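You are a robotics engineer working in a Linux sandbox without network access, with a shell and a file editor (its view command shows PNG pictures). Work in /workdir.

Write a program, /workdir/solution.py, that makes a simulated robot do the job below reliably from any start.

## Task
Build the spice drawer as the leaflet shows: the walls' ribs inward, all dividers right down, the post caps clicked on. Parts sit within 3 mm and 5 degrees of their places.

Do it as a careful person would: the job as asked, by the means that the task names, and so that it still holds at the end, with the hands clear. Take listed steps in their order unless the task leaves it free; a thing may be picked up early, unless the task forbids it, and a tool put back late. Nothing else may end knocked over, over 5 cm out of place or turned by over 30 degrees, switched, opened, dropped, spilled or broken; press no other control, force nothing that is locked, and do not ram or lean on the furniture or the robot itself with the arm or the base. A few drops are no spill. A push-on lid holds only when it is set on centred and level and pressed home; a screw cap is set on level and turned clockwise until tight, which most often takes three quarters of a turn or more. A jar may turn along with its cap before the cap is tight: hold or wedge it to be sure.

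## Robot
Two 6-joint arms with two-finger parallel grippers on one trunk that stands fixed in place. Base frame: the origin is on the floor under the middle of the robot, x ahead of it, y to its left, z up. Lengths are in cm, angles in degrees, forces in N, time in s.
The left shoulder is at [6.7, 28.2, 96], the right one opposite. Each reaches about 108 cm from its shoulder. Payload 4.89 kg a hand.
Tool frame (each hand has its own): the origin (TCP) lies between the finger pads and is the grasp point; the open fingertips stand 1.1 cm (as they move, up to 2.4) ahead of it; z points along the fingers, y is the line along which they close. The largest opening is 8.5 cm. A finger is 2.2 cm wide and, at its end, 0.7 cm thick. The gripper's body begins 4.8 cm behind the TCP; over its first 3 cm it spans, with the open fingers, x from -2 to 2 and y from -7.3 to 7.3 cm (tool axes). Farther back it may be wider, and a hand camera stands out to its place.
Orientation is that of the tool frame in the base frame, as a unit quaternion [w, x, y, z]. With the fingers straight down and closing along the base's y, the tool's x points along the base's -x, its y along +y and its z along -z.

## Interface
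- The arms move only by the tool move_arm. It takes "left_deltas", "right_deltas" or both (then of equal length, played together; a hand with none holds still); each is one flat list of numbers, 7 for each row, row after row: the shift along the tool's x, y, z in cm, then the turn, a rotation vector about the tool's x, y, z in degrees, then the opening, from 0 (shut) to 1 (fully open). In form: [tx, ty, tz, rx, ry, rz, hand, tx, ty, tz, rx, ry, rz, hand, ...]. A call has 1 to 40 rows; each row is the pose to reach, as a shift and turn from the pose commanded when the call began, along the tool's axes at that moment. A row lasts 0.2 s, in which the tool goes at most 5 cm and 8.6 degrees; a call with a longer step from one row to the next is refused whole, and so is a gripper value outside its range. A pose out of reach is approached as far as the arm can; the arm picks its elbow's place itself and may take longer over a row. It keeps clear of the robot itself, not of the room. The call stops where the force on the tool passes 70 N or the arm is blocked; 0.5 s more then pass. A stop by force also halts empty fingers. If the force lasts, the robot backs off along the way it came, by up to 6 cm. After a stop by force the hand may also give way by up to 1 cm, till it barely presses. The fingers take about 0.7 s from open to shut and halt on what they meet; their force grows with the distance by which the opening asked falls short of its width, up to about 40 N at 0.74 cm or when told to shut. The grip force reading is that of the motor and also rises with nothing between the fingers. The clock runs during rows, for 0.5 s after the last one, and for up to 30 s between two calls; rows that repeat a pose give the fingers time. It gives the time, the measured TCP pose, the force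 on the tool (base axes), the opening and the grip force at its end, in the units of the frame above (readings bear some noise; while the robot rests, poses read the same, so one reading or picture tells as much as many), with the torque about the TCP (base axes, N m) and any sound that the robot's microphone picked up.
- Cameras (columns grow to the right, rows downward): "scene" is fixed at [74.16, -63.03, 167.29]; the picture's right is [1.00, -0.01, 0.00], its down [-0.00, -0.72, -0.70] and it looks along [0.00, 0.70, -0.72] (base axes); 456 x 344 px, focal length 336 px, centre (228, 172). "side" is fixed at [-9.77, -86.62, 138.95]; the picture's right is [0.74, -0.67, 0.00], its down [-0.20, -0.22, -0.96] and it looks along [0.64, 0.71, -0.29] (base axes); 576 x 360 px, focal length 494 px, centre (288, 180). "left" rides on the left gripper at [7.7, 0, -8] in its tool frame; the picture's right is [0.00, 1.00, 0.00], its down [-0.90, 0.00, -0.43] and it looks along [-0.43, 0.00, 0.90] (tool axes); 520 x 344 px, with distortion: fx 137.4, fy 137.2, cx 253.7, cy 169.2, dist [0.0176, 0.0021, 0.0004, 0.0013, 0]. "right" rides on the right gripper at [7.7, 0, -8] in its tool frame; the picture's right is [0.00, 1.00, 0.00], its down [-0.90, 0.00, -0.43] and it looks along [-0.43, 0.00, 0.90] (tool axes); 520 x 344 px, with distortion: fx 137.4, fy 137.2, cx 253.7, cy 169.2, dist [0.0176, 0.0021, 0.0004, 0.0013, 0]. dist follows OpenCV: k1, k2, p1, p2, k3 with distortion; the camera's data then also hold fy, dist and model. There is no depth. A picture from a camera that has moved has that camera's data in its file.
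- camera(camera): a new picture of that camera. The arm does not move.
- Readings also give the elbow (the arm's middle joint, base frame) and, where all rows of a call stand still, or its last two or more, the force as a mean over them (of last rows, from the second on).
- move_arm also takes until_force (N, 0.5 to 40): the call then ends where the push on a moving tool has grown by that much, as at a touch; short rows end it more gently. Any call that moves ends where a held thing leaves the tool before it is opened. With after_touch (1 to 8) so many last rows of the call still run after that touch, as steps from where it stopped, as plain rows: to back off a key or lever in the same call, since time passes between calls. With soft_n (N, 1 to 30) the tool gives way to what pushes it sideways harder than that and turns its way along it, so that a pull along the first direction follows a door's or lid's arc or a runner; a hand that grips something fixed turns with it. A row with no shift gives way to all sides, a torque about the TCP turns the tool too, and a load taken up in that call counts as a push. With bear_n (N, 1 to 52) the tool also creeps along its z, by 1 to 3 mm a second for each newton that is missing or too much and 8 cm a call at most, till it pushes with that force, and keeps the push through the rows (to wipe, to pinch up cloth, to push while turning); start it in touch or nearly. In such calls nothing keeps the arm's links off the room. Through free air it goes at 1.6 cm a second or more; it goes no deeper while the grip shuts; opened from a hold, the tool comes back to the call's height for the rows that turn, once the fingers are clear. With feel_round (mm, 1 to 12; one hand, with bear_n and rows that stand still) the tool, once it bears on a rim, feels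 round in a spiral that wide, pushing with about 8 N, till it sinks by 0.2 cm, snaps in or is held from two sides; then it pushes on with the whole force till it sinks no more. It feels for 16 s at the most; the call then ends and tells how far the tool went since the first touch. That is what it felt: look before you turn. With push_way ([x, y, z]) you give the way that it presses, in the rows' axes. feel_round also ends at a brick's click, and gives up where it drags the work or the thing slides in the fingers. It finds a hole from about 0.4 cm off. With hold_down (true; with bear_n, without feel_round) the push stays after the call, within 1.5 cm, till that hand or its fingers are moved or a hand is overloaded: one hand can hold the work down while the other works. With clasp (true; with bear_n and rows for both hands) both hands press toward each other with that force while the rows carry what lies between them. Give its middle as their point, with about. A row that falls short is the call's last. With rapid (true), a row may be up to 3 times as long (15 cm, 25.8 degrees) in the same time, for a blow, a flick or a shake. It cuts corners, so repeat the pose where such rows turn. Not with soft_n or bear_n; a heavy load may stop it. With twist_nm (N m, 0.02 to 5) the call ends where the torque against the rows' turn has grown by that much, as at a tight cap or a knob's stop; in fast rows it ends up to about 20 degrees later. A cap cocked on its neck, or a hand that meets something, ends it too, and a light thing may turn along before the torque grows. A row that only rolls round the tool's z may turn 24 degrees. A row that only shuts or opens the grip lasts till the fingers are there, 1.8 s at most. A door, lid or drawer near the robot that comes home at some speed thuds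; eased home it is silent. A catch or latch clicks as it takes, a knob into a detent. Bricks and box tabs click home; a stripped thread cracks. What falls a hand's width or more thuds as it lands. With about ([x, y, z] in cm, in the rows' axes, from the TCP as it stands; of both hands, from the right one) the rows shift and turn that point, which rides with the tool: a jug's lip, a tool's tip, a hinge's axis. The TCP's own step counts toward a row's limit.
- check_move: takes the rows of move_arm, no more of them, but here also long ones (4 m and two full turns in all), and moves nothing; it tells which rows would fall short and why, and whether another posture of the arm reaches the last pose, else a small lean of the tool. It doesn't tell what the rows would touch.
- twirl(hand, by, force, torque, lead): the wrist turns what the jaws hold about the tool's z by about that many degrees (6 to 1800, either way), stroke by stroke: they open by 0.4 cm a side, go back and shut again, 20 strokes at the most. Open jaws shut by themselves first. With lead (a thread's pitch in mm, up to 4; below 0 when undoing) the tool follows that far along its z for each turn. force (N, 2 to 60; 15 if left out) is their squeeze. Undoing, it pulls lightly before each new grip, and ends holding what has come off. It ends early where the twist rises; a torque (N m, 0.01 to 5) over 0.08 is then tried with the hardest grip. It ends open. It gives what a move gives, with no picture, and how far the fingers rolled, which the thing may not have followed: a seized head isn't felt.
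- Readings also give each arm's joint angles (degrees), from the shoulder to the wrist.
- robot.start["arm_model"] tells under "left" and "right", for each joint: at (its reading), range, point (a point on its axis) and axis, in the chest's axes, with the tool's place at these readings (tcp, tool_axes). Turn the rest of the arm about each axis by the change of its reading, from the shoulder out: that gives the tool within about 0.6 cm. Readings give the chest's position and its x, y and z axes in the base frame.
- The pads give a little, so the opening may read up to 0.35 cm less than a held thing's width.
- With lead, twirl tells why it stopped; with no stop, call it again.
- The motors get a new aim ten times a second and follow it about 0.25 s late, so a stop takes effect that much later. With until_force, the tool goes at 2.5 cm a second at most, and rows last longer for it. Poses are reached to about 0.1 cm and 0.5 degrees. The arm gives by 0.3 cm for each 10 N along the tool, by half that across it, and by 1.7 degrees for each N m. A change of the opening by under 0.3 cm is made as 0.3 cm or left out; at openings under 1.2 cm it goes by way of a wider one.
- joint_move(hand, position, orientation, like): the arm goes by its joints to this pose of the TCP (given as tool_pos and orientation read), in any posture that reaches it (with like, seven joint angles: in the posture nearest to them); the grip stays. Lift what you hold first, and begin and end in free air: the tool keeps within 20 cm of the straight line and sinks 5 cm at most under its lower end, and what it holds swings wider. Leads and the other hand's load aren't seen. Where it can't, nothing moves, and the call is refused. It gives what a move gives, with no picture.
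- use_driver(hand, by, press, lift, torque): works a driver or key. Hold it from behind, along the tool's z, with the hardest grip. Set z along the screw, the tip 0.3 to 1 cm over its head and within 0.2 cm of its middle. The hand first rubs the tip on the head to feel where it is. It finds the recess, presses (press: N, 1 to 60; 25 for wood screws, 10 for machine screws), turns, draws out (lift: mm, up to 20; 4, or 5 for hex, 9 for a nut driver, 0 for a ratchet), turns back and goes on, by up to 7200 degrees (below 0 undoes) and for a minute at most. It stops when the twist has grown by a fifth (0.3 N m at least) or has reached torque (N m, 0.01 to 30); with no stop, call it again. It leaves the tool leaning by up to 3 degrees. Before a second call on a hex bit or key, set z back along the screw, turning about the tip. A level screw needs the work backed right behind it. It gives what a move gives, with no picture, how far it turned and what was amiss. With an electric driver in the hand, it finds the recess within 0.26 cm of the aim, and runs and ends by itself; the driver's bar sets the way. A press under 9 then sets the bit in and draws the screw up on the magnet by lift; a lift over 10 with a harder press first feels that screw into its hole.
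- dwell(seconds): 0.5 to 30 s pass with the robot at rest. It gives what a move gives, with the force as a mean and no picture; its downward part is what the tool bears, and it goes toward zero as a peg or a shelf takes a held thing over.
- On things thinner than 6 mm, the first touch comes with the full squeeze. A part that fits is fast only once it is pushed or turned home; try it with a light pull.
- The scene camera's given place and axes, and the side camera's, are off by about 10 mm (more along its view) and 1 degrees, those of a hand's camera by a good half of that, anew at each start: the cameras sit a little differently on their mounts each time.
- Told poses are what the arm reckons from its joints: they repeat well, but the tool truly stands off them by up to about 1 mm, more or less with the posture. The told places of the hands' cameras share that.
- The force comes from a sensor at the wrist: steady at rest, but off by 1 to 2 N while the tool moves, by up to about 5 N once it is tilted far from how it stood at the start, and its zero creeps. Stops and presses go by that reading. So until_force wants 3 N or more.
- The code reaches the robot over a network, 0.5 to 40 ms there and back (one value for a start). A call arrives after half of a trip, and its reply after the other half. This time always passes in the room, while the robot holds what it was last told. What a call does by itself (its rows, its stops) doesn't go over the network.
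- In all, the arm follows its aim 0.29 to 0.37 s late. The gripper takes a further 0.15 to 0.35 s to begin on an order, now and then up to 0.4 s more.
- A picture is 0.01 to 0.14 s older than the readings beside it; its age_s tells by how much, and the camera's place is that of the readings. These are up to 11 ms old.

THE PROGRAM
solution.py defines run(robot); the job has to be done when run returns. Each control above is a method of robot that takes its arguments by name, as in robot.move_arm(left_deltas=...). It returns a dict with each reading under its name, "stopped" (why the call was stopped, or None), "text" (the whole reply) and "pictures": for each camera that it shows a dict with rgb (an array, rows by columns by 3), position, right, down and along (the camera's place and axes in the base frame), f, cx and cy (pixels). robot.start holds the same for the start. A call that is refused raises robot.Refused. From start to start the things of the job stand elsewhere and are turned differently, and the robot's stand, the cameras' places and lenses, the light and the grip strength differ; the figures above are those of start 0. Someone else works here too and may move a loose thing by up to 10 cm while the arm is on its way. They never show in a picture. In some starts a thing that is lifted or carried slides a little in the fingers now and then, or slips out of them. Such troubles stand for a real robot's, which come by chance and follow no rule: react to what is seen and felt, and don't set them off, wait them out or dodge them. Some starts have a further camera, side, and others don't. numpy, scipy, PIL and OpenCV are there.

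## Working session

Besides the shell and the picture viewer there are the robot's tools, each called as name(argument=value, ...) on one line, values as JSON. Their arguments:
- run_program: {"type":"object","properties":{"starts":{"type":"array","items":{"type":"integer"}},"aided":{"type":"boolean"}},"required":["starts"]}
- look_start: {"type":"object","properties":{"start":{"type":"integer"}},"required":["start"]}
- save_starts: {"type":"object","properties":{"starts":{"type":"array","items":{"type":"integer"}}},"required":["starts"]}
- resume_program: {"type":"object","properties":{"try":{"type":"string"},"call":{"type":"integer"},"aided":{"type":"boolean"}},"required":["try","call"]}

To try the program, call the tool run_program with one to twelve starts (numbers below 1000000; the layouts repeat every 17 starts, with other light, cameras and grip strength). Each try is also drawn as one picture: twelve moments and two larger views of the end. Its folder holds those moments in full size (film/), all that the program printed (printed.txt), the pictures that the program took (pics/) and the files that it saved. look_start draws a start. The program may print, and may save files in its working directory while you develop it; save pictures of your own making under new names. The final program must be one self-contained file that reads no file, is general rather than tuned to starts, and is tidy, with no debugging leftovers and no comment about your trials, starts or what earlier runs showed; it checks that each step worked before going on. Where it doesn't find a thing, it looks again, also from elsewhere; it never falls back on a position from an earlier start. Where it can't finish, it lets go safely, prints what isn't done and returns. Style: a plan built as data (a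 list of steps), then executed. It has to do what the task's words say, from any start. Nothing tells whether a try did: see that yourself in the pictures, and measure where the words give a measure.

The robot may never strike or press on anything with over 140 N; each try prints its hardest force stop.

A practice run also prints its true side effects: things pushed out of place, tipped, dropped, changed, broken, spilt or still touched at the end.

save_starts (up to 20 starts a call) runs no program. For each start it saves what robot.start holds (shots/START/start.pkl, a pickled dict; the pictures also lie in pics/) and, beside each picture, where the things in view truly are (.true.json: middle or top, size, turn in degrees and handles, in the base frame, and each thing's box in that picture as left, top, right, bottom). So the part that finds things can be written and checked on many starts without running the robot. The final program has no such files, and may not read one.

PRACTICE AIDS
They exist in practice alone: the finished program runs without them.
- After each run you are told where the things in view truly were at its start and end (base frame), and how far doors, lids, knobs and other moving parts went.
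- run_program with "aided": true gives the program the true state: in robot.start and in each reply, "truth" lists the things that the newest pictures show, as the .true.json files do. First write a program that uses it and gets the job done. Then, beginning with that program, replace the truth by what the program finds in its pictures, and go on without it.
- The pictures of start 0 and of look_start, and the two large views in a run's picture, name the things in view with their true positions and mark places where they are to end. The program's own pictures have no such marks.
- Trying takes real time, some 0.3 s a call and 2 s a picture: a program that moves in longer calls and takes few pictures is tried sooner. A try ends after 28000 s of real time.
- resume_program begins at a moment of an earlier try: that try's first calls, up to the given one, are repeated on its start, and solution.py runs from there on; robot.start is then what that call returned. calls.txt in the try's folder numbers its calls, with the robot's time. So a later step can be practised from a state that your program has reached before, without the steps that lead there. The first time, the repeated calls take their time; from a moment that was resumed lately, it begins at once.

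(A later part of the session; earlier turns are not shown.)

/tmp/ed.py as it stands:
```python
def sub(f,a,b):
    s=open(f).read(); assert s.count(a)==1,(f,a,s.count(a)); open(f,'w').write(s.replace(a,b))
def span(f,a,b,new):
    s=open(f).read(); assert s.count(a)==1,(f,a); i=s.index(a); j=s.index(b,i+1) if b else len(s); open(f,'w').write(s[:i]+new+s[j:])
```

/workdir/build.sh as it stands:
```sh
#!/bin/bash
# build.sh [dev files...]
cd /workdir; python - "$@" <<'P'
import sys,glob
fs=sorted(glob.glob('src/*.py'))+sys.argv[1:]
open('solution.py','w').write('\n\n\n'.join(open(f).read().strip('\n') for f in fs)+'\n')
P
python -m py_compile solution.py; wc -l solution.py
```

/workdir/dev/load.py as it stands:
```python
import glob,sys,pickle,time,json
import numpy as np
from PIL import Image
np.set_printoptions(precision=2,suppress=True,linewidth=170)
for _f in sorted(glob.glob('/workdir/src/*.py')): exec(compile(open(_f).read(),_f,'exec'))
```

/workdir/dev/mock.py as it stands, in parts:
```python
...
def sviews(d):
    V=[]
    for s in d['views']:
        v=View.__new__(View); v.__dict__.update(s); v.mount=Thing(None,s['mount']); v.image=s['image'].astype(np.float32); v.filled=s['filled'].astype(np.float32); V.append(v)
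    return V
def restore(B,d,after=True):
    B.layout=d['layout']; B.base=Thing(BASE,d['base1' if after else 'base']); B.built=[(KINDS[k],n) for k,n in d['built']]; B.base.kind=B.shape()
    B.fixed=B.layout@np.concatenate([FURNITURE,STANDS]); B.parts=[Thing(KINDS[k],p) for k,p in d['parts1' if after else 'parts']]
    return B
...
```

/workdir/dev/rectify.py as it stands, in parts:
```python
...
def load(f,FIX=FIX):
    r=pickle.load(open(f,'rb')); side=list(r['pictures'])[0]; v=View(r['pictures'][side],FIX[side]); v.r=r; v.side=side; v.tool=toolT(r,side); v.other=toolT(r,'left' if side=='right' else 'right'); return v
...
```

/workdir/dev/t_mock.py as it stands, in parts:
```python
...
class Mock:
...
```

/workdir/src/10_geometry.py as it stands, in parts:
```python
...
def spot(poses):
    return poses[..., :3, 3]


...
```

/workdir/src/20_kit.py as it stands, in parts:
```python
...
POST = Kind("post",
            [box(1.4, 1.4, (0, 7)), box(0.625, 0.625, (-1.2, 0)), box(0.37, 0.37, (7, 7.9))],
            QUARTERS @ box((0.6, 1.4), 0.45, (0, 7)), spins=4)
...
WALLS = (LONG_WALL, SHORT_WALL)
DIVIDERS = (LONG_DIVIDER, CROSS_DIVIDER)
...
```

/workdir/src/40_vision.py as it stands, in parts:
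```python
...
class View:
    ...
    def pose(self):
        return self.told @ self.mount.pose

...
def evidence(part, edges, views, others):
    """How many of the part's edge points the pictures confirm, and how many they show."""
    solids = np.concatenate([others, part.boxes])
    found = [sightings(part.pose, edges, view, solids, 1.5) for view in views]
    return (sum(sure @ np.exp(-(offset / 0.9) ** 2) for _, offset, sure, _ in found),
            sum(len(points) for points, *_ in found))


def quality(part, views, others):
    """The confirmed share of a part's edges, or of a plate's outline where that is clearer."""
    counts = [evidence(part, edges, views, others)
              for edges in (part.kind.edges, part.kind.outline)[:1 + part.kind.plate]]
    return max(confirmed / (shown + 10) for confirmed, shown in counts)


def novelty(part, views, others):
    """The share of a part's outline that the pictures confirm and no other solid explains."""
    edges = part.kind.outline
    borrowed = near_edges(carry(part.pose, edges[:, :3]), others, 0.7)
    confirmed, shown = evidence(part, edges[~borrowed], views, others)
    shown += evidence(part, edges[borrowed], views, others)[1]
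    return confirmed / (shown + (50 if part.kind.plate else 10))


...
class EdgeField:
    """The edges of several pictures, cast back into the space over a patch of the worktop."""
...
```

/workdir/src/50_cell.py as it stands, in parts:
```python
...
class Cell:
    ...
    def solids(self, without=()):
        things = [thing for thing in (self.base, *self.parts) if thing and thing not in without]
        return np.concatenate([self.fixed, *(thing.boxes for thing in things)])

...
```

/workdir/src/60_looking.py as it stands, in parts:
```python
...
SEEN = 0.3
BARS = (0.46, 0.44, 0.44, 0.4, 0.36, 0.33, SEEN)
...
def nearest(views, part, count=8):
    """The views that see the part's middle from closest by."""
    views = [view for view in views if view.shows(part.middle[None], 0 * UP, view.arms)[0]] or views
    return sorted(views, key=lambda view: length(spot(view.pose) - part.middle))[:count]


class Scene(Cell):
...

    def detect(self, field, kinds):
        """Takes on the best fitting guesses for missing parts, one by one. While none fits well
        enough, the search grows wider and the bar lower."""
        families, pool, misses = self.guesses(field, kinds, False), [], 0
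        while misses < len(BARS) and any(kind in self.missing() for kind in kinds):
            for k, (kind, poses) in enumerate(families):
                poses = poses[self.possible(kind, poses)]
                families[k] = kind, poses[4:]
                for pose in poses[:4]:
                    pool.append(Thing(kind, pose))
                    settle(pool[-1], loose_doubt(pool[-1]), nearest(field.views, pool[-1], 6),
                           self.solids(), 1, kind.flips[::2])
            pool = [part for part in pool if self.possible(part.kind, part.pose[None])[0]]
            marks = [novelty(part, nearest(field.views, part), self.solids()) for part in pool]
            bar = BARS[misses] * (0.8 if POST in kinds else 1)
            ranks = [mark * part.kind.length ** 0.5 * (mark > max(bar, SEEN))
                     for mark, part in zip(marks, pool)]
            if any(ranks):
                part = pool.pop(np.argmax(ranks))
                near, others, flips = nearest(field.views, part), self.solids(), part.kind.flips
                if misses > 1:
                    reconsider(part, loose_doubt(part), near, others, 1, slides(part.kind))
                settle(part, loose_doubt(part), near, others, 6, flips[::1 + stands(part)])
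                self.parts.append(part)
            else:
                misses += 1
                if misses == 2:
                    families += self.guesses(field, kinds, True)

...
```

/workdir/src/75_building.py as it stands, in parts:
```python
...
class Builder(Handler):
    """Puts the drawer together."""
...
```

```bash
cd /workdir; cat dev/t_sv.py dev/both.sh dev/cases.py dev/mock.py dev/x_drop.py
```

```text
# re-run take_stock on survey dumps: python t_sv.py part-index nparts pattern...
exec(open('/workdir/dev/mock.py').read()); exec(open('/workdir/dev/cases.py').read())
fs=[f'/workdir/runs/{c}.pkl' for c in CASES] if sys.argv[2]=='cases' else sorted(f for p in sys.argv[2:] for f in glob.glob(f'/workdir/runs/{p}.pkl'))
for f in fs[int(sys.argv[1])::2]:
    d=pickle.load(open(f,'rb')); V=sviews(d); B=restore(Builder(Mock(0)),d,False); B.base.pose=d['base1']; old=list(B.parts)
    t=time.time(); B.take_stock(V); out=[]
    for p in B.parts:
        T=[np.array(x['centre']) for x in d['truth'] if x['name']==NAMES.get(p.kind.name,p.kind.name)]
        e=length(np.array(T)-centre(p.kind,p.pose)).min()
        if p.kind is CAP and e>.5: e=-min([length(spot(q)-spot(p.pose)) for k,q in d['parts1'] if k=='cap'],default=9)
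        if abs(e)>.45 or (p not in old and old): out.append(f"{p.kind.name}:{e:.1f}/q{quality(p,nearest(V,p),B.solids([p])):.2f},{novelty(p,nearest(V,p),B.solids([p])):.2f}/up{p.pose[2,2]:.2f}")
    print(f[14:-4],round(time.time()-t),'missing',[k.name for k in B.missing()],*out,flush=True)
#!/bin/bash
export OMP_NUM_THREADS=1 OPENBLAS_NUM_THREADS=1; cd /workdir; s=$1; shift; python $s 0 "$@" > /tmp/o0 2>&1 & python $s 1 "$@" > /tmp/o1 2>&1; wait; cat /tmp/o0 /tmp/o1 | sort
CASES=['014_start'+f for f in '0/s0303 0/s0363 0/s0501 0/s0543 1/s0359 1/s0399 11/s0426 11/s0464 12/s0530 12/s0568 13/s0343 2/s0379 2/s0469 2/s0665 2/s0742 7/s0847 9/s0384 9/s0432 4/s0317 13/s0440'.split()]+['015_start108/s0761','015_start110/s0372','015_start103/s0383']
exec(open('/workdir/dev/load.py').read()); exec(open('/workdir/dev/surv.py').read())
import traceback
_src=open('/workdir/dev/t_mock.py').read()
exec(_src[_src.index('class Mock'):_src.index('for arg in')])
def sviews(d):
    V=[]
    for s in d['views']:
        v=View.__new__(View); v.__dict__.update(s); v.mount=Thing(None,s['mount']); v.image=s['image'].astype(np.float32); v.filled=s['filled'].astype(np.float32); V.append(v)
    return V
def restore(B,d,after=True):
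    B.layout=d['layout']; B.base=Thing(BASE,d['base1' if after else 'base']); B.built=[(KINDS[k],n) for k,n in d['built']]; B.base.kind=B.shape()
    B.fixed=B.layout@np.concatenate([FURNITURE,STANDS]); B.parts=[Thing(KINDS[k],p) for k,p in d['parts1' if after else 'parts']]
    return B
def mock_from(f,seed=0):
    d=pickle.load(open(f,'rb')); B=MB(Mock(0)); B.random=np.random.default_rng(seed); B.notes=[]; B.counts={}; B.rt=0
    restore(B,d)
    for a in B.arms: B.park(a); B.shoot(a)
    return B,d
NAMES={'post':'corner post','cap':'post cap'}
def centre(kind,pose): return spot(pose@{POST:shift(z=3.35),LONG_WALL:shift(0,.35,3.5),SHORT_WALL:shift(0,.35,3.5)}.get(kind,shift(z=kind.height/2)))
def loose_truth(d,kinds):
    """true things that are neither built nor known before the survey"""
    out=[]
    for t in d['truth'] or []:
        for k in kinds:
            if t['name']==NAMES.get(k.name,k.name):
                c=np.array(t['centre'])
                known=[centre(k,d['base1']@HOMES[k][n]) for kk,n in d['built'] if kk==k.name]+[centre(k,p) for kk,p in d['parts'] if kk==k.name]
                if not known or length(np.array(known)-c).min()>1: out.append((k,c,t))
    return out
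_DROP = dict(rng=None, left=None, arm=None, done=set())
_P = {CAP: 0.35, POST: 0.3}
_take0 = Handler.take
def _take(s, arm, part, *a):
    _take0(s, arm, part, *a)
    if _DROP['rng'] is None: _DROP['rng'] = np.random.default_rng(int(abs(s.layout[:2, 3]).sum() * 1e5) % 99991)
    rng = _DROP['rng']; key = (part.kind.name, len(s.built))
    if key not in _DROP['done'] and rng.random() < _P.get(part.kind, 0.4):
        _DROP['done'].add(key); _DROP.update(left=rng.uniform(0.15, 1), arm=arm)
Handler.take = _take
def _move(r, k):
    arm = _DROP['arm']; name = arm and arm.name + '_deltas'
    if name in k and _DROP['left'] is not None and len(k[name]) > 35:
        rows = np.reshape(k[name], (-1, 7)); at = int(_DROP['left'] * len(rows)); _DROP['left'] = None
        if arm.held:
            rows = np.vstack([rows, rows[-1:]])[:at + 3][:40]; rows[at:, 6] = min((arm.gap + 0.9) / 8.5, 1)
            o = dict(r.move_arm(**{name: rows.ravel().tolist()})); o['stopped'] = 'DROP: the held thing left the tool'
            return o
    return r.move_arm(**k)
_attempt = Builder.attempt
def _att(s, action, *details):
    stuck, n = 0, 0
    while True:
        mark = (len(s.built), len(_DROP['done']))
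        try:
            if n: s.recover(stray=stuck > 0)
            return action(s, *details)
        except Trouble:
            n += 1; stuck = stuck + 1 if mark == (len(s.built), len(_DROP['done'])) else 0
            if stuck > 1: raise
Builder.attempt = _att
```

```bash
cd /workdir; export OMP_NUM_THREADS=1 OPENBLAS_NUM_THREADS=1; time dev/both.sh dev/t_sv.py '015_*/s004*' 2>&1 | tail -40
```

```text
015_start100/s0046 60 missing []
015_start101/s0046 62 missing []
015_start102/s0046 55 missing []
015_start103/s0046 79 missing []
015_start104/s0046 51 missing []
015_start105/s0046 56 missing [] long divider:50.1/q0.62,0.52/up0.99 cross divider:43.1/q0.51,0.46/up1.00
015_start106/s0046 75 missing []
015_start107/s0046 52 missing []
015_start108/s0046 48 missing []
015_start109/s0046 67 missing []
015_start110/s0046 51 missing []
015_start111/s0046 48 missing []
real	6m4.700s
user	11m21.624s
sys	0m4.279s
```

```bash
cd /workdir; export OMP_NUM_THREADS=1 OPENBLAS_NUM_THREADS=1; python - <<'P'
import pickle,numpy as np
np.set_printoptions(precision=1,suppress=True)
d=pickle.load(open('runs/015_start105/s0046.pkl','rb'))
for t in d['truth']: print(t['name'],t['centre'])
for k,p in d['parts1']: print(k,p[:3,3])
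P
./build.sh dev/x_log.py; (dev/both.sh dev/t_sv.py cases > /tmp/cases.txt 2>&1 &) 
```

```text
corner post [68.9, 22.4, 93.3]
corner post [70.6, -22.4, 92.8]
corner post [72.0, 43.6, 95.5]
corner post [71.0, -27.5, 92.9]
long wall [84.3, 35.7, 95.1]
short wall [84.3, -33.3, 95.1]
long wall [84.3, 39.3, 95.1]
short wall [84.3, -36.9, 95.1]
long divider [84.3, 24.5, 94.1]
long divider [84.3, 28.1, 94.1]
long divider [84.3, 31.7, 94.1]
cross divider [84.3, -18.5, 94.1]
cross divider [86.7, -22.1, 94.1]
cross divider [84.3, -25.5, 94.1]
cross divider [84.5, -29.3, 94.1]
post cap [66.1, 39.9, 91.6]
cross divider [ 84.3 -18.4  91.6]
cross divider [ 84.3 -25.8  91.6]
cross divider [ 86.7 -21.9  91.6]
short wall [ 84.3 -36.5  91.5]
long divider [84.3 28.1 91.5]
long divider [84.3 31.8 91.5]
cross divider [ 84.6 -29.4  91.6]
long wall [84.3 38.9 91.5]
long divider [84.4 24.5 91.4]
short wall [ 84.3 -32.9  91.5]
long wall [84.3 35.3 91.5]
cap [ 67.  -38.9  91. ]
cap [94.9  6.9 91. ]
cap [ 95.4 -14.3  91. ]
cap [66.1 39.9 91. ]
post [ 67.7 -27.5  92.4]
post [67.8 25.5 92.4]
post [72.1 43.6 92. ]
post [ 67.3 -22.5  92.3]
1974 solution.py
```

```bash
cd /workdir; export OMP_NUM_THREADS=1 OPENBLAS_NUM_THREADS=1; cat > dev/t_tmp.py <<'P'
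exec(open('/workdir/dev/mock.py').read())
np.set_printoptions(precision=2,suppress=True,linewidth=200)
d=pickle.load(open('/workdir/runs/015_start105/s0046.pkl','rb')); V=sviews(d); B=restore(Builder(Mock(0)),d,False); B.base.pose=d['base1']
middle = spot(B.layout)[:2]
field = EdgeField(V, middle - (26, 58), middle + (24, 52))
B.detect(field, WALLS+DIVIDERS)
for p in B.parts:
    n=nearest(V,p); o=B.solids([p])
    print(p.kind.name, spot(p.pose), p.pose[2,:3], f"{quality(p,n,o):.2f} {novelty(p,n,o):.2f}", np.array(evidence(p,p.kind.edges,n,o)), np.array(evidence(p,p.kind.outline,n,o)))
B2=restore(Builder(Mock(0)),d,True)
print()
for p in B2.parts:
  if p.kind.plate:
    n=nearest(V,p); o=B2.solids([p])
    print(p.kind.name, spot(p.pose), p.pose[2,:3], f"{quality(p,n,o):.2f} {novelty(p,n,o):.2f}", np.array(evidence(p,p.kind.edges,n,o)), np.array(evidence(p,p.kind.outline,n,o)))
P
python dev/t_tmp.py
```

```text
long wall [84.32 35.32 91.52] [-0. -0.  1.] 0.66 0.59 [356.35 836.  ] [225.38 333.  ]
long wall [84.34 38.91 91.52] [-0. -0.  1.] 0.66 0.59 [387.42 742.  ] [217.47 320.  ]
cross divider [ 84.32 -18.44  91.61] [-0.  0.  1.] 0.72 0.64 [277.82 416.  ] [241.23 326.  ]
long divider [84.34 28.13 91.47] [-0.    0.01  1.  ] 0.65 0.57 [372.19 679.  ] [203. 304.]
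long divider [84.35 31.75 91.5 ] [-0.    0.01  1.  ] 0.66 0.57 [317.44 590.  ] [176.33 259.  ]
cross divider [ 86.69 -21.89  91.6 ] [-0.    0.02  1.  ] 0.71 0.61 [242.38 370.  ] [206.58 282.  ]
long divider [ 81.24 -25.82  91.64] [ 0.   -0.12  0.99] 0.62 0.54 [278.59 638.  ] [166.63 259.  ]
cross divider [ 84.58 -29.36  91.63] [ 0.   -0.03  1.  ] 0.68 0.60 [213.33 344.  ] [190.71 270.  ]
short wall [ 84.3  -32.91  91.53] [-0.    0.01  1.  ] 0.68 0.59 [279.99 533.  ] [177.23 251.  ]
short wall [ 84.31 -36.52  91.54] [0.   0.01 1.  ] 0.63 0.54 [301.98 484.  ] [147.27 222.  ]
cross divider [87.55 24.55 91.45] [-0.    0.01  1.  ] 0.51 0.46 [204.49 474.  ] [185.52 357.  ]

cross divider [ 84.32 -18.44  91.61] [-0.  0.  1.] 0.72 0.64 [278.1 415. ] [241.44 325.  ]
cross divider [ 84.32 -25.77  91.64] [ 0.   -0.12  0.99] 0.71 0.60 [228.07 327.  ] [181.61 247.  ]
cross divider [ 86.69 -21.9   91.6 ] [-0.    0.02  1.  ] 0.71 0.61 [242.8 370. ] [206.55 282.  ]
short wall [ 84.31 -36.52  91.55] [0.   0.01 1.  ] 0.64 0.54 [302.66 484.  ] [147.65 222.  ]
long divider [84.34 28.12 91.47] [-0.    0.01  1.  ] 0.65 0.58 [371. 676.] [202.32 301.  ]
long divider [84.35 31.76 91.5 ] [-0.    0.01  1.  ] 0.65 0.57 [318.42 590.  ] [175.73 259.  ]
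cross divider [ 84.58 -29.35  91.63] [ 0.   -0.03  1.  ] 0.70 0.60 [212.66 335.  ] [190.27 261.  ]
long wall [84.34 38.91 91.52] [-0. -0.  1.] 0.66 0.58 [386.6 742. ] [216.42 320.  ]
long divider [84.37 24.51 91.45] [-0. -0.  1.] 0.59 0.51 [379.15 726.  ] [194.32 321.  ]
short wall [ 84.3  -32.91  91.53] [-0.    0.01  1.  ] 0.68 0.59 [279.88 533.  ] [177.06 251.  ]
long wall [84.32 35.32 91.52] [-0. -0.  1.] 0.66 0.59 [355.67 836.  ] [225. 333.]
```

```bash
cd /workdir; cat /tmp/ed.py; cat dev/load.py; sleep 420; cat /tmp/o0 /tmp/o1
```

```text
def sub(f,a,b):
    s=open(f).read(); assert s.count(a)==1,(f,a,s.count(a)); open(f,'w').write(s.replace(a,b))
def span(f,a,b,new):
    s=open(f).read(); assert s.count(a)==1,(f,a); i=s.index(a); j=s.index(b,i+1) if b else len(s); open(f,'w').write(s[:i]+new+s[j:])
import glob,sys,pickle,time,json
import numpy as np
from PIL import Image
np.set_printoptions(precision=2,suppress=True,linewidth=170)
for _f in sorted(glob.glob('/workdir/src/*.py')): exec(compile(open(_f).read(),_f,'exec'))
014_start0/s0303 39 missing [] long wall:0.2/q0.66,0.60/up0.03
014_start0/s0501 32 missing [] short wall:0.2/q0.54,0.46/up0.00 cap:-0.7/q0.67,0.63/up0.81
014_start1/s0359 30 missing [] long wall:0.0/q0.56,0.44/up0.87
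014_start11/s0426 21 missing [] short wall:0.1/q0.64,0.53/up0.90
014_start12/s0530 21 missing [] short wall:0.1/q0.56,0.41/up0.01
014_start13/s0343 30 missing [] long wall:0.2/q0.64,0.57/up0.02 cap:0.1/q0.64,0.52/up1.00
014_start2/s0469 27 missing [] short wall:0.1/q0.58,0.44/up-0.62
014_start2/s0742 25 missing [] short wall:0.0/q0.55,0.43/up-0.01
014_start9/s0384 26 missing [] long wall:0.1/q0.64,0.50/up0.64 cap:-0.0/q0.68,0.68/up1.00
014_start4/s0317 28 missing [] long wall:66.3/q0.42,0.35/up0.98
015_start108/s0761 20 missing [] long divider:0.1/q0.66,0.48/up0.01
015_start103/s0383 10 missing [] long wall:0.2/q0.52,0.47/up1.00
014_start0/s0363 38 missing [] long wall:0.2/q0.55,0.40/up0.00 cap:-0.0/q0.64,0.64/up1.00 cap:-0.0/q0.60,0.47/up1.00
014_start0/s0543 30 missing [] short wall:0.2/q0.56,0.49/up0.01
014_start1/s0399 27 missing [] long wall:68.4/q0.33,0.12/up-0.05 long wall:0.1/q0.55,0.49/up0.87
014_start11/s0464 31 missing [] short wall:19.5/q0.52,0.32/up1.00
014_start12/s0568 29 missing ['short wall']
014_start2/s0379 27 missing [] long wall:0.1/q0.57,0.51/up1.00
014_start2/s0665 8 missing [] short wall:20.7/q0.45,0.04/up0.15
014_start7/s0847 25 missing [] short wall:0.0/q0.56,0.51/up-0.16
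014_start9/s0432 34 missing [] long wall:0.1/q0.65,0.54/up0.63
014_start13/s0440 28 missing ['long wall']
015_start110/s0372 8 missing [] short wall:0.1/q0.67,0.59/up1.00
```

```bash
cd /workdir; export OMP_NUM_THREADS=1 OPENBLAS_NUM_THREADS=1; cat > dev/t_tmp.py <<'P'
exec(open('/workdir/dev/mock.py').read())
for c in '014_start11/s0464 014_start12/s0568 014_start13/s0440 014_start4/s0317'.split():
    d=pickle.load(open(f'/workdir/runs/{c}.pkl','rb'))
    print(c,'layout',spot(d['layout']),'base',spot(d['base1']),d['built'])
    for t in d['truth']:
        if 'wall' in t['name']: print('   ',t['name'],t['centre'],t.get('size'),t.get('turn'))
    for k,p in d['parts']:
        if 'wall' in k: print('  known',k,spot(p))
P
python dev/t_tmp.py; cat dev/surv.py
```

```text
014_start11/s0464 layout [82.24 -1.89 92.6 ] base [72.61 -1.81 92.57] [('post', 3), ('post', 2), ('post', 1), ('post', 0), ('long wall', 0), ('long wall', 1), ('short wall', 1)]
    long wall [61.0, -2.0, 96.1] [28.6, 1.5, 7.0] None
    short wall [85.0, -26.0, 95.8] [22.6, 1.5, 7.0] None
    long wall [84.3, -1.8, 96.1] [28.6, 1.5, 7.0] None
    short wall [72.7, -16.5, 96.1] [22.6, 1.5, 7.0] None
014_start12/s0568 layout [82.35 12.98 92.6 ] base [72.73 13.07 92.57] [('post', 2), ('post', 0), ('post', 1), ('post', 3), ('long wall', 0), ('long wall', 1), ('short wall', 1)]
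    long wall [84.3, 13.1, 96.1] [28.6, 1.5, 7.0] None
    short wall [94.2, 4.7, 96.3] [22.6, 1.5, 7.0] None
    long wall [61.0, 13.1, 96.1] [28.6, 1.5, 7.0] None
    short wall [72.7, -1.6, 96.1] [22.6, 1.5, 7.0] None
014_start13/s0440 layout [77.4  12.91 92.61] base [71.89 12.91 92.59] [('post', 3), ('post', 2), ('post', 1), ('post', 0), ('long wall', 0)]
    long wall [60.1, 12.9, 96.1] [28.6, 1.5, 7.0] None
    short wall [84.3, -23.3, 95.1] [22.6, 1.5, 7.0] None
    long wall [70.6, 104.1, 3.5] [28.6, 1.5, 7.0] None
    short wall [84.3, -26.9, 95.1] [22.6, 1.5, 7.0] None
  known short wall [ 84.38 -26.5   91.45]
  known short wall [ 84.38 -23.04  91.46]
014_start4/s0317 layout [77.29  2.87 92.58] base [77.29  2.87 92.57] [('post', 2), ('post', 1), ('post', 0), ('post', 3)]
    long wall [84.3, 35.6, 95.1] [28.6, 1.5, 7.0] None
    short wall [84.3, -33.3, 95.1] [22.6, 1.5, 7.0] None
    long wall [16.3, 51.8, 0.7] [28.6, 1.5, 7.0] None
    short wall [84.3, -36.9, 95.1] [22.6, 1.5, 7.0] None
  known short wall [ 84.25 -36.62  91.52]
  known short wall [ 84.23 -33.09  91.52]
  known long wall [84.31 35.12 91.51]
import os
def survey(n):
    f=sorted(glob.glob(f'/workdir/runs/0*_start{n}/survey.pkl'))[0]; return pickle.load(open(f,'rb'))
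LAY=[1,2,3,4,7,8,9,11,12,13,14,15,16]
def sheet(ims,cols,f='/workdir/v/a.png',scale=1):
    ims=[cv2.resize(np.asarray(i).astype(np.uint8),None,fx=scale,fy=scale,interpolation=cv2.INTER_CUBIC) for i in ims]
    h=max(i.shape[0] for i in ims); w=max(i.shape[1] for i in ims)
    ims=[np.pad(i,((0,h-i.shape[0]+2),(0,w-i.shape[1]+2),(0,0))) for i in ims]
    while len(ims)%cols: ims.append(0*ims[0])
    Image.fromarray(np.vstack([np.hstack(ims[k:k+cols]) for k in range(0,len(ims),cols)])).save(f)
class Dummy:
    start=pickle.load(open('/workdir/shots/0/start.pkl','rb'))
def views_of(d):
    arms=[Arm(Dummy,'left'),Arm(Dummy,'right')]; V=[]
    for s in d['shots']:
        bx=np.concatenate([np.concatenate([a.skeleton(a.posture(T)[0])[1],T@hand_boxes(g)]) for a,T,g in zip(arms,s['poses'],s['gaps'])])
        v=View(s['pic'],arms[s['arm']=='right'],bx); v.tag=s['tag']; v.arm=s['arm']; V.append(v)
    return arms,V
NONE=np.zeros((0,4,4))
def overlay(v,parts,others=NONE,s=2,around=None,r=60):
    im=np.clip(v.image,0,255).astype(np.uint8); o=np.zeros(2)
    if around is not None:
        c=v.project(np.array([around]))[0]; o=np.round(c-r); im=cv2.warpAffine(im,np.float32([[1,0,-o[0]],[0,1,-o[1]]]),(2*r,2*r))
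    im=cv2.resize(im,None,fx=s,fy=s,interpolation=cv2.INTER_CUBIC)
    solids=np.concatenate([others,*(p.boxes for p in parts)])
    for p in parts:
        P,off,sure,_=sightings(p.pose,p.kind.edges,v,solids,1.5)
        if len(P):
          for u,g in zip(v.project(P),sure*np.exp(-(off/.9)**2)):
            cv2.circle(im,tuple(int(round(a)) for a in (u-o+.5)*s-.5),1,(0,255,0) if g>.25 else (255,0,0),-1)
    return im
def calibrated(n):
    cal=pickle.load(open('/workdir/v/cal.pkl','rb')); d=survey(n); arms,V=views_of(d)
    for a,m in zip(arms,cal[n][0]):
        a.mount.pose=m; vs=[v for v in V if v.mount is a.mount]; b=Thing(BASE,cal[n][1])
        refine({b:(2,2,.04,.01,.01,3),a.mount:(.7,)*6},vs,NONE,(2,1.5))
        for v in vs: v.told=cal[n][1]@np.linalg.inv(b.pose)@v.told
    return d,[v for v in V if v.tag!='park'],Thing(BASE,cal[n][1])
def truth_err(p,d):
    name={'post':'corner post','cap':'post cap'}.get(p.kind.name,p.kind.name)
    c=spot(p.pose@{POST:shift(z=3.35),LONG_WALL:shift(0,.35,3.5),SHORT_WALL:shift(0,.35,3.5)}.get(p.kind,shift(z=p.kind.height/2)))
    e=[c-t['centre'] for t in d['truth'] if t['name']==name]; return min(e,key=length)
KINDS={k.name:k for k in HOMES}
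def dump(f):
    d=pickle.load(open(f,'rb')); V=[]
    for s in d['views']:
        v=View.__new__(View); v.__dict__.update(s); v.mount=Thing(None,s['mount']); v.image=s['image'].astype(np.float32); v.filled=s['filled'].astype(np.float32); V.append(v)
    base=Thing(BASE,d['base1'])
    for k,n in d['built']: base.kind=base.kind.joined(KINDS[k],HOMES[KINDS[k]][n])
    return d,V,Thing(KINDS[d['kind']],d['pose1']),base
def raw(v,around,r,s):
    return overlay(v,[],v.arms[:1],s,around,r)
```

```bash
cd /workdir; export OMP_NUM_THREADS=1 OPENBLAS_NUM_THREADS=1; python - <<'P'
exec(open('/tmp/ed.py').read())
f='src/40_vision.py'
span(f,'def quality(','def novelty(','''def agreement(part, edges, views, others):
    confirmed, shown = evidence(part, edges, views, others)
    return confirmed / (shown + 10)


def quality(part, views, others):
    """The confirmed share of a part's edges, or of a plate's outline where that is clearer."""
    return max(agreement(part, edges, views, others)
               for edges in (part.kind.edges, part.kind.outline)[:1 + part.kind.plate])


''')
f='src/60_looking.py'
span(f,'            marks = [novelty(part','            if any(ranks):','''            bar = max(BARS[misses] * (0.8 if POST in kinds else 1), SEEN)
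            ranks = [self.rank(part, nearest(field.views, part), bar) for part in pool]
''')
sub(f,'''    def detect(self, field, kinds):''','''    def rank(self, part, views, bar):
        """How much speaks for a guess; nothing if too few of its edges are confirmed and new."""
        others = self.solids()
        mark = novelty(part, views, others)
        if mark < bar:
            return 0
        return (mark + agreement(part, part.kind.edges, views, others)) * part.kind.length ** 0.5

    def detect(self, field, kinds):''')
P
./build.sh dev/x_log.py; ls runs/01[2-4]*/s00[0-9]*.pkl | head -40; (dev/both.sh dev/t_sv.py '015_*/s004*' '014_*/s004*' > /tmp/init.txt 2>&1; dev/both.sh dev/t_sv.py cases > /tmp/cases.txt 2>&1 ) > /dev/null 2>&1 &
```

```text
1984 solution.py
runs/014_start0/s0046.pkl
runs/014_start1/s0046.pkl
runs/014_start11/s0046.pkl
runs/014_start12/s0044.pkl
runs/014_start13/s0046.pkl
runs/014_start16/s0046.pkl
runs/014_start2/s0046.pkl
runs/014_start3/s0046.pkl
runs/014_start4/s0046.pkl
runs/014_start7/s0046.pkl
runs/014_start8/s0046.pkl
runs/014_start9/s0046.pkl
```

run_program(starts=[112,113,114,115,116,117], aided=true)

```text
start 112: the program ran to its end; ended at 1494 s after 730 calls; force stops 0; side effects: none; picture: runs/016_start112/film.png
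truly, at the start (base frame, cm): corner post middle [64.7, 28.2, 95.5], turned -158.0 degrees; corner post middle [60.0, -15.5, 95.5], turned -85.0 degrees; corner post middle [63.8, 39.0, 95.9], turned -90.0 degrees; corner post middle [63.8, -23.0, 95.9], turned -90.0 degrees; long wall middle [84.3, 40.6, 95.1], turned 0.0 degrees; short wall middle [84.3, -28.3, 95.1], turned 180.0 degrees; long wall middle [84.3, 44.2, 95.1], turned 0.0 degrees; short wall middle [84.3, -31.9, 95.1], turned 180.0 degrees; long divider middle [84.3, 29.5, 94.1], turned 0.0 degrees; long divider middle [84.3, 33.1, 94.1], turned 0.0 degrees; long divider middle [84.3, 36.7, 94.1], turned 0.0 degrees; cross divider middle [84.3, -13.5, 94.1], turned 0.0 degrees; cross divider middle [84.3, -17.1, 94.1], turned 0.0 degrees; cross divider middle [84.3, -20.7, 94.1], turned 0.0 degrees; cross divider middle [84.3, -24.3, 94.1], turned 0.0 degrees; post cap middle [70.9, 50.6, 91.6], turned 40.0 degrees
truly, at the end (base frame, cm): corner post middle [61.3, 23.0, 95.9], turned -178.0 degrees; corner post middle [85.3, 23.1, 95.9], turned -90.0 degrees; corner post middle [61.3, -7.0, 95.9], turned -90.0 degrees; corner post middle [85.3, -7.0, 95.9], turned -90.0 degrees; long wall middle [61.7, 8.1, 96.1], turned -90.0 degrees; short wall middle [73.2, 22.7, 96.1], turned -180.0 degrees; long wall middle [84.9, 8.1, 96.1], turned 90.0 degrees; short wall middle [73.3, -6.6, 96.1], turned 0.0 degrees; long divider middle [79.1, 8.0, 95.1], turned -90.0 degrees; long divider middle [73.3, 8.0, 95.1], turned 90.0 degrees; long divider middle [67.5, 8.0, 95.1], turned 90.0 degrees; cross divider middle [73.2, 5.2, 95.1], turned 0.0 degrees; cross divider middle [73.3, -0.7, 95.1],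 turned 0.0 degrees; cross divider middle [73.2, 16.8, 95.1], turned 0.0 degrees; cross divider middle [73.3, 10.9, 95.1], turned 0.0 degrees; post cap middle [61.3, 23.0, 100.3], turned 57.0 degrees
c730 END real 1820 pics 217

start 113: the program ran to its end; ended at 1720 s after 824 calls; force stops 0; side effects: none; picture: runs/016_start113/film.png
truly, at the start (base frame, cm): corner post middle [65.4, 17.9, 95.5], turned 91.0 degrees; corner post middle [65.9, -23.1, 95.5], turned -40.0 degrees; corner post middle [68.8, 29.0, 95.9], turned -90.0 degrees; corner post middle [72.6, -31.7, 95.5], turned 54.0 degrees; long wall middle [89.3, 30.6, 95.1], turned 0.0 degrees; short wall middle [89.3, -38.3, 95.1], turned 180.0 degrees; long wall middle [89.3, 34.2, 95.1], turned 0.0 degrees; short wall middle [89.3, -41.9, 95.1], turned 180.0 degrees; long divider middle [89.3, 19.5, 94.1], turned 0.0 degrees; long divider middle [89.3, 23.1, 94.1], turned 0.0 degrees; long divider middle [89.4, 26.6, 94.1], turned 0.0 degrees; cross divider middle [89.3, -23.5, 94.1], turned 0.0 degrees; cross divider middle [89.3, -27.1, 94.1], turned 0.0 degrees; cross divider middle [89.3, -30.7, 94.1], turned 0.0 degrees; cross divider middle [89.3, -34.3, 94.1], turned 0.0 degrees; post cap middle [66.1, 36.8, 91.6], turned 175.0 degrees
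truly, at the end (base frame, cm): corner post middle [66.1, 13.0, 95.9], turned 90.0 degrees; corner post middle [66.2, -17.0, 95.9], turned -90.0 degrees; corner post middle [90.1, 13.1, 95.9], turned 91.0 degrees; corner post middle [90.2, -16.9, 95.9], turned -90.0 degrees; long wall middle [66.4, -1.9, 96.1], turned -90.0 degrees; short wall middle [78.2, -16.6, 96.1], turned 0.0 degrees; long wall middle [89.8, -1.9, 96.1], turned 90.0 degrees; short wall middle [78.0, 12.7, 96.1], turned -180.0 degrees; long divider middle [78.1, -1.9, 95.1], turned -90.0 degrees; long divider middle [83.9, -1.9, 95.1], turned -90.0 degrees; long divider middle [72.3, -2.0, 95.1], turned -90.0 degrees; cross divider middle [78.1, 1.0, 95.1], turned 0.0 degrees; cross divider middle [78.1, 6.8, 95.1], turned 0.0 degrees; cross divider middle [78.1, -4.8, 95.1], turned 0.0 degrees; cross divider middle [78.2, -10.7, 95.1], turned 0.0 degrees; post cap middle [66.1, 13.0, 100.3], turned -23.0 degrees
c824 END real 2051 pics 252

start 114: the program ran to its end; ended at 1543 s after 748 calls; force stops 0; side effects: none; picture: runs/016_start114/film.png
truly, at the start (base frame, cm): corner post middle [66.7, 33.4, 95.5], turned -40.0 degrees; corner post middle [75.2, -13.3, 92.4], turned 79.0 degrees; corner post middle [68.8, 44.0, 95.9], turned -90.0 degrees; corner post middle [69.0, -27.4, 92.4], turned 30.0 degrees; long wall middle [89.3, 45.7, 95.1], turned 0.0 degrees; short wall middle [89.3, -23.3, 95.1], turned -180.0 degrees; long wall middle [89.3, 49.3, 95.1], turned 0.0 degrees; short wall middle [89.3, -26.9, 95.1], turned -180.0 degrees; long divider middle [89.3, 34.5, 94.1], turned 0.0 degrees; long divider middle [89.3, 38.1, 94.1], turned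 0.0 degrees; long divider middle [89.3, 41.7, 94.1], turned 0.0 degrees; cross divider middle [89.3, -8.5, 94.1], turned 0.0 degrees; cross divider middle [89.4, -12.1, 94.1], turned 0.0 degrees; cross divider middle [89.4, -15.9, 94.1], turned 0.0 degrees; cross divider middle [89.3, -19.3, 94.1], turned 0.0 degrees; post cap middle [75.8, 54.3, 91.6], turned -42.0 degrees
truly, at the end (base frame, cm): corner post middle [66.3, 28.0, 95.9], turned -89.0 degrees; corner post middle [66.3, -1.9, 95.9], turned 89.0 degrees; corner post middle [90.3, 28.0, 95.9], turned -180.0 degrees; corner post middle [90.3, -2.0, 95.9], turned 180.0 degrees; long wall middle [66.7, 13.0, 96.1], turned -90.0 degrees; short wall middle [78.3, 27.7, 96.1], turned -180.0 degrees; long wall middle [90.0, 13.1, 96.1], turned 90.0 degrees; short wall middle [78.4, -1.6, 96.1], turned 0.0 degrees; long divider middle [84.2, 13.0, 95.1], turned -90.0 degrees; long divider middle [78.4, 13.0, 95.1], turned 90.0 degrees; long divider middle [72.6, 13.0, 95.1], turned 90.0 degrees; cross divider middle [78.3, 21.7, 95.1], turned 0.0 degrees; cross divider middle [78.3, 10.2, 95.1], turned 0.0 degrees; cross divider middle [78.4, 4.4, 95.1], turned 0.0 degrees; cross divider middle [78.4, 16.0, 95.1], turned 0.0 degrees; post cap middle [66.3, 28.0, 100.3], turned 154.0 degrees
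c748 END real 1854 pics 227

start 115: the program ran to its end; ended at 1670 s after 815 calls; force stops 0; side effects: none; picture: runs/016_start115/film.png
truly, at the start (base frame, cm): corner post middle [71.3, 36.3, 92.4], turned -91.0 degrees; corner post middle [63.8, -11.5, 95.9], turned -90.0 degrees; corner post middle [63.8, 44.0, 95.9], turned -90.0 degrees; corner post middle [64.5, -22.0, 95.5], turned 73.0 degrees; long wall middle [84.3, 45.6, 95.1], turned 0.0 degrees; short wall middle [84.3, -23.3, 95.1], turned 180.0 degrees; long wall middle [84.3, 49.2, 95.1], turned 0.0 degrees; short wall middle [84.3, -26.9, 95.1], turned 180.0 degrees; long divider middle [84.3, 34.5, 94.1], turned 0.0 degrees; long divider middle [84.5, 38.0, 94.1], turned 0.0 degrees; long divider middle [84.3, 41.7, 94.1], turned 0.0 degrees; cross divider middle [84.3, -8.5, 94.1], turned 0.0 degrees; cross divider middle [84.3, -12.1, 94.1], turned 0.0 degrees; cross divider middle [84.3, -15.7, 94.1], turned 0.0 degrees; cross divider middle [84.3, -19.3, 94.1], turned 0.0 degrees; post cap middle [77.1, 54.6, 91.6], turned 111.0 degrees
truly, at the end (base frame, cm): corner post middle [85.1, -2.0, 95.9], turned -91.0 degrees; corner post middle [85.2, 28.0, 95.9], turned -90.0 degrees; corner post middle [61.2, 28.1, 95.9], turned -90.0 degrees; corner post middle [61.1, -1.9, 95.9], turned 0.0 degrees; long wall middle [84.9, 13.0, 96.1], turned 90.0 degrees; short wall middle [73.3, 27.7, 96.1], turned 180.0 degrees; long wall middle [61.5, 13.0, 96.1], turned -90.0 degrees; short wall middle [73.1, -1.6, 96.1], turned 0.0 degrees; long divider middle [67.4, 13.0, 95.1], turned 90.0 degrees; long divider middle [79.0, 13.0, 95.1], turned 90.0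 degrees; long divider middle [73.2, 13.0, 95.1], turned 90.0 degrees; cross divider middle [73.2, 16.0, 95.1], turned 0.0 degrees; cross divider middle [73.3, 21.7, 95.1], turned 0.0 degrees; cross divider middle [73.2, 4.3, 95.1], turned 0.0 degrees; cross divider middle [73.1, 10.2, 95.1], turned 0.0 degrees; post cap middle [61.2, 28.1, 100.3], turned 112.0 degrees
c815 END real 1959 pics 245

start 116: the program ran to its end; ended at 1635 s after 811 calls; force stops 0; side effects: none; picture: runs/016_start116/film.png
truly, at the start (base frame, cm): corner post middle [67.9, 22.1, 92.4], turned -13.0 degrees; corner post middle [68.8, -20.1, 95.5], turned 41.0 degrees; corner post middle [63.8, 34.0, 95.9], turned -90.0 degrees; corner post middle [62.6, -39.2, 92.4], turned 120.0 degrees; long wall middle [84.3, 35.6, 95.1], turned 0.0 degrees; short wall middle [84.3, -33.3, 95.1], turned 180.0 degrees; long wall middle [84.3, 39.2, 95.1], turned 0.0 degrees; short wall middle [84.3, -36.9, 95.1], turned 180.0 degrees; long divider middle [84.3, 24.5, 94.1], turned -1.0 degrees; long divider middle [83.8, 28.1, 94.1], turned 0.0 degrees; long divider middle [84.3, 31.7, 94.1], turned 0.0 degrees; cross divider middle [84.3, -18.5, 94.1], turned 0.0 degrees; cross divider middle [84.3, -22.1, 94.1], turned 0.0 degrees; cross divider middle [84.3, -25.7, 94.1], turned 0.0 degrees; cross divider middle [84.3, -29.3, 94.1], turned 0.0 degrees; post cap middle [66.5, 44.3, 91.6], turned 116.0 degrees
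truly, at the end (base frame, cm): corner post middle [61.1, 17.9, 95.9], turned 0.0 degrees; corner post middle [85.1, -12.0, 95.9], turned -90.0 degrees; corner post middle [85.1, 17.9, 95.9], turned 180.0 degrees; corner post middle [61.1, -12.1, 95.9], turned 0.0 degrees; long wall middle [84.8, 3.0, 96.1], turned 90.0 degrees; short wall middle [73.2, 17.6, 96.1], turned 180.0 degrees; long wall middle [61.5, 3.0, 96.1], turned -90.0 degrees; short wall middle [73.2, -11.7, 96.1], turned 0.0 degrees; long divider middle [79.0, 2.9, 95.1], turned -90.0 degrees; long divider middle [73.2, 2.9, 95.1], turned 90.0 degrees; long divider middle [67.4, 2.9, 95.1], turned 90.0 degrees; cross divider middle [73.2, 11.7, 95.1], turned 0.0 degrees; cross divider middle [73.1, 5.8, 95.1], turned 0.0 degrees; cross divider middle [73.2, 0.0, 95.1], turned 0.0 degrees; cross divider middle [73.2, -5.8, 95.1], turned 0.0 degrees; post cap middle [61.1, 17.9, 100.3], turned -6.0 degrees
c811 END real 1919 pics 252

start 117: the program ran to its end; ended at 1617 s after 807 calls; force stops 0; side effects: none; picture: runs/016_start117/film.png
truly, at the start (base frame, cm): corner post middle [61.7, 23.5, 95.5], turned 34.0 degrees; corner post middle [64.2, -16.1, 93.8], turned 173.0 degrees; corner post middle [63.8, 34.0, 95.9], turned -90.0 degrees; corner post middle [63.8, -28.0, 95.9], turned -90.0 degrees; long wall middle [84.3, 35.7, 95.1], turned 0.0 degrees; short wall middle [84.3, -33.3, 95.1], turned -180.0 degrees; long wall middle [84.3, 39.3, 95.1], turned 0.0 degrees; short wall middle [84.3, -36.9, 95.1], turned -180.0 degrees; long divider middle [84.3, 24.5, 94.1], turned 0.0 degrees; long divider middle [84.3, 28.1, 94.1], turned 0.0 degrees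; long divider middle [84.3, 31.7, 94.1], turned 0.0 degrees; cross divider middle [84.3, -18.5, 94.1], turned 0.0 degrees; cross divider middle [84.3, -22.1, 94.1], turned 0.0 degrees; cross divider middle [84.3, -25.7, 94.1], turned 0.0 degrees; cross divider middle [84.3, -29.3, 94.1], turned 0.0 degrees; post cap middle [71.6, 44.7, 91.6], turned 17.0 degrees
truly, at the end (base frame, cm): corner post middle [85.3, 18.1, 95.9], turned 90.0 degrees; corner post middle [85.4, -11.8, 95.9], turned 90.0 degrees; corner post middle [61.3, 18.1, 95.9], turned -89.0 degrees; corner post middle [61.3, -11.9, 95.9], turned -90.0 degrees; long wall middle [85.0, 3.2, 96.1], turned 90.0 degrees; short wall middle [73.3, 17.7, 96.1], turned -180.0 degrees; long wall middle [61.7, 3.2, 96.1], turned -90.0 degrees; short wall middle [73.4, -11.5, 96.1], turned 0.0 degrees; long divider middle [79.2, 3.1, 95.1], turned -90.0 degrees; long divider middle [73.3, 3.1, 95.1], turned 90.0 degrees; long divider middle [67.5, 3.1, 95.1], turned 90.0 degrees; cross divider middle [73.4, 6.1, 95.1], turned 0.0 degrees; cross divider middle [73.4, -5.6, 95.1], turned 0.0 degrees; cross divider middle [73.4, 0.3, 95.1], turned 0.0 degrees; cross divider middle [73.4, 11.9, 95.1], turned 0.0 degrees; post cap middle [61.3, 18.1, 100.3], turned 164.0 degrees
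c807 END real 1886 pics 251
```

```bash
cd /workdir; for d in runs/016_*; do echo == $d; grep -c "snap\|click" $d/log.txt; grep -E '!!|STOP' $d/log.txt | cut -c1-170; grep " built " $d/log.txt | tail -19 | awk '{$1="";$2="";print}' | sed 's/.*built//' | tr -d '\n' | tr -s ' '; echo; done; cat /tmp/init.txt /tmp/cases.txt
```

```text
== runs/016_start112
4
 post 3 [ 0.57 0.06 -0.06] post 2 [ 0.52 0.12 -0.07] post 0 [ 0.53 0.06 -0.1 ] post 1 [ 0.52 0.07 -0.06] long_wall 0 [0.73 0.1 0.12] long_wall 1 [0.7 0.09 0.09] short_wall 1 [0.6 0.08 0.03] short_wall 0 [0.55 0.08 0.02] cap 0 [0.58 0.04 0.1 ] cap 1 [0.58 0.09 0.13] cap 2 [0.48 0.1 0.27] cap 3 [0.49 0.06 0.13] long_divider 0 [0.67 0.08 0.04] long_divider 2 [0.73 0.06 0.04] long_divider 1 [0.75 0.14 0.02] cross_divider 3 [0.67 0.12 0.09] cross_divider 1 [0.67 0.11 0.11] cross_divider 0 [0.7 0.12 0.11] cross_divider 2 [0.67 0.09 0.09]
== runs/016_start113
4
[ 401.7 c193]    STOP stopped in row 9 (right hand): the held thing left the tool; the commanded pose is now the measured one [[79.84, -23.37, 106.8]]
[ 401.7 c193]    !! Lost a post slipped out of the right hand
 post 2 [ 0.59 0.1 -0.11] post 3 [ 0.59 0.05 -0.09] post 0 [ 0.52 0.12 -0.08] post 1 [ 0.57 0.1 -0.1 ] long_wall 0 [0.72 0.05 0.05] long_wall 1 [0.68 0.12 0.05] short_wall 1 [ 0.68 0.06 -0. ] short_wall 0 [0.59 0.12 0.02] cap 0 [0.54 0.12 0.09] cap 1 [0.56 0.1 0.12] cap 3 [0.47 0.05 0.09] cap 2 [0.5 0.08 0.15] long_divider 2 [0.76 0.07 0.03] long_divider 0 [ 0.7 0.05 -0.04] long_divider 1 [0.79 0.13 0. ] cross_divider 3 [0.75 0.11 0.07] cross_divider 1 [0.75 0.11 0.08] cross_divider 0 [0.75 0.12 0.07] cross_divider 2 [0.7 0.08 0.07]
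== runs/016_start114
4
 post 2 [0.56 0.12 0.08] post 0 [ 0.53 0.09 -0.05] post 1 [ 0.45 0.08 -0.09] post 3 [ 0.54 0.09 -0.06] long_wall 0 [0.68 0.11 0.09] long_wall 1 [0.65 0.09 0.07] short_wall 1 [0.62 0.23 0.04] short_wall 0 [0.63 0.11 0.04] cap 0 [0.55 0.08 0.14] cap 1 [0.51 0.07 0.09] cap 2 [0.5 0.07 0.19] cap 3 [0.46 0.05 0.21] long_divider 0 [0.69 0.08 0.06] long_divider 2 [0.74 0.06 0.06] long_divider 1 [0.78 0.15 0.04] cross_divider 3 [0.65 0.23 0.08] cross_divider 1 [0.69 0.16 0.09] cross_divider 0 [0.73 0.06 0.09] cross_divider 2 [0.73 0.15 0.08]
== runs/016_start115
4
[ 898.9 c431]   !! Lost a cap is not where it was
 post 3 [0.63 0.05 0.01] post 2 [ 0.62 0.07 -0.07] post 0 [ 0.54 0.11 -0.08] post 1 [ 0.58 0.09 -0.08] long_wall 0 [0.77 0.09 0.09] long_wall 1 [0.76 0.11 0.07] short_wall 1 [0.7 0.08 0.01] short_wall 0 [0.64 0.1 0.03] cap 0 [0.6 0.12 0.11] cap 1 [0.58 0.1 0.17] cap 2 [0.49 0.12 0.17] cap 3 [0.54 0.08 0.15] long_divider 1 [ 0.77 0.17 -0.02] long_divider 0 [ 0.7 0.14 -0.01] long_divider 2 [0.77 0.1 0.07] cross_divider 3 [0.76 0.2 0.07] cross_divider 1 [0.77 0.13 0.05] cross_divider 0 [0.76 0.03 0.07] cross_divider 2 [0.73 0.24 0.07]
== runs/016_start116
4
[ 166.3 c79]   !! Lost the right hand missed its grip
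 post 0 [ 0.55 0.09 -0.07] post 1 [ 0.52 0.08 -0.07] post 3 [ 0.59 0.03 -0.1 ] post 2 [ 0.58 0.06 -0.09] long_wall 0 [0.71 0.06 0.1 ] long_wall 1 [0.61 0.1 0.06] short_wall 1 [0.6 0.03 0.04] short_wall 0 [0.61 0.12 0.02] cap 0 [0.56 0.08 0.13] cap 1 [0.55 0.12 0.15] cap 2 [0.49 0.05 0.16] cap 3 [0.43 0.05 0.14] long_divider 0 [ 0.72 0.07 -0. ] long_divider 2 [0.76 0.08 0.04] long_divider 1 [ 0.82 0.12 -0.03] cross_divider 1 [0.73 0.03 0.06] cross_divider 0 [0.73 0.06 0.08] cross_divider 3 [0.73 0.06 0.07] cross_divider 2 [0.74 0.08 0.08]
== runs/016_start117
4
[ 159.8 c73]   !! Lost a cap is not where it was
 post 1 [ 0.57 0.06 -0.1 ] post 3 [0.6 0.12 0.11] post 2 [ 0.6 0.08 -0.09] post 0 [ 0.57 0.08 -0.07] long_wall 0 [0.74 0.12 0.09] long_wall 1 [0.74 0.11 0.09] short_wall 1 [0.63 0.11 0. ] short_wall 0 [0.6 0.12 0.04] cap 0 [0.6 0.1 0.11] cap 1 [0.57 0.04 0.12] cap 2 [0.47 0.1 0.11] cap 3 [0.51 0.07 0.15] long_divider 0 [0.68 0.07 0.01] long_divider 2 [0.79 0.04 0.01] long_divider 1 [0.78 0.17 0.04] cross_divider 1 [0.73 0.14 0.09] cross_divider 0 [0.71 0.07 0.08] cross_divider 3 [0.73 0.12 0.09] cross_divider 2 [0.72 0.1 0.08]
014_start0/s0046 52 missing []
014_start1/s0046 54 missing []
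014_start11/s0046 108 missing []
014_start12/s0044 114 missing []
014_start13/s0046 151 missing []
014_start16/s0046 156 missing []
014_start2/s0046 64 missing []
014_start3/s0046 66 missing []
014_start4/s0046 90 missing []
014_start7/s0046 89 missing []
014_start8/s0046 65 missing []
014_start9/s0046 71 missing []
015_start100/s0046 72 missing []
015_start101/s0046 71 missing []
015_start102/s0046 48 missing []
015_start103/s0046 106 missing []
015_start104/s0046 82 missing []
015_start105/s0046 60 missing []
015_start106/s0046 80 missing []
015_start107/s0046 58 missing []
015_start108/s0046 53 missing []
015_start109/s0046 66 missing []
015_start110/s0046 54 missing []
015_start111/s0046 41 missing []
014_start0/s0303 24 missing [] long wall:0.2/q0.66,0.60/up0.03
014_start0/s0363 23 missing [] long wall:0.2/q0.55,0.40/up0.00 cap:-0.0/q0.64,0.64/up1.00 cap:-0.0/q0.60,0.47/up1.00
014_start0/s0501 29 missing [] short wall:0.2/q0.54,0.46/up0.00 cap:-0.7/q0.67,0.63/up0.81
014_start0/s0543 25 missing [] short wall:0.2/q0.56,0.49/up0.01
014_start1/s0359 41 missing [] long wall:0.0/q0.56,0.44/up0.87
014_start1/s0399 36 missing [] long wall:68.4/q0.33,0.12/up-0.05 long wall:0.1/q0.55,0.49/up0.87
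014_start11/s0426 24 missing [] short wall:0.1/q0.64,0.53/up0.90
014_start11/s0464 30 missing [] short wall:19.5/q0.52,0.32/up1.00
014_start12/s0530 25 missing [] short wall:0.1/q0.56,0.41/up0.01
014_start12/s0568 33 missing ['short wall']
014_start13/s0343 27 missing [] long wall:0.2/q0.64,0.57/up0.02 cap:0.1/q0.64,0.52/up1.00
014_start13/s0440 47 missing ['long wall']
014_start2/s0379 28 missing [] long wall:0.1/q0.57,0.51/up1.00
014_start2/s0469 27 missing [] short wall:0.1/q0.58,0.44/up-0.62
014_start2/s0665 6 missing [] short wall:20.7/q0.45,0.04/up0.15
014_start2/s0742 24 missing [] short wall:0.0/q0.55,0.43/up-0.01
014_start4/s0317 42 missing [] long wall:66.3/q0.42,0.35/up0.98
014_start7/s0847 24 missing [] short wall:0.0/q0.56,0.51/up-0.16
014_start9/s0384 34 missing [] long wall:0.1/q0.64,0.50/up0.64 cap:-0.0/q0.68,0.68/up1.00
014_start9/s0432 37 missing [] long wall:0.1/q0.65,0.54/up0.63
015_start103/s0383 8 missing [] long wall:0.2/q0.52,0.47/up1.00
015_start108/s0761 20 missing [] long divider:0.1/q0.66,0.48/up0.01
015_start110/s0372 14 missing [] short wall:0.1/q0.67,0.59/up1.00
```

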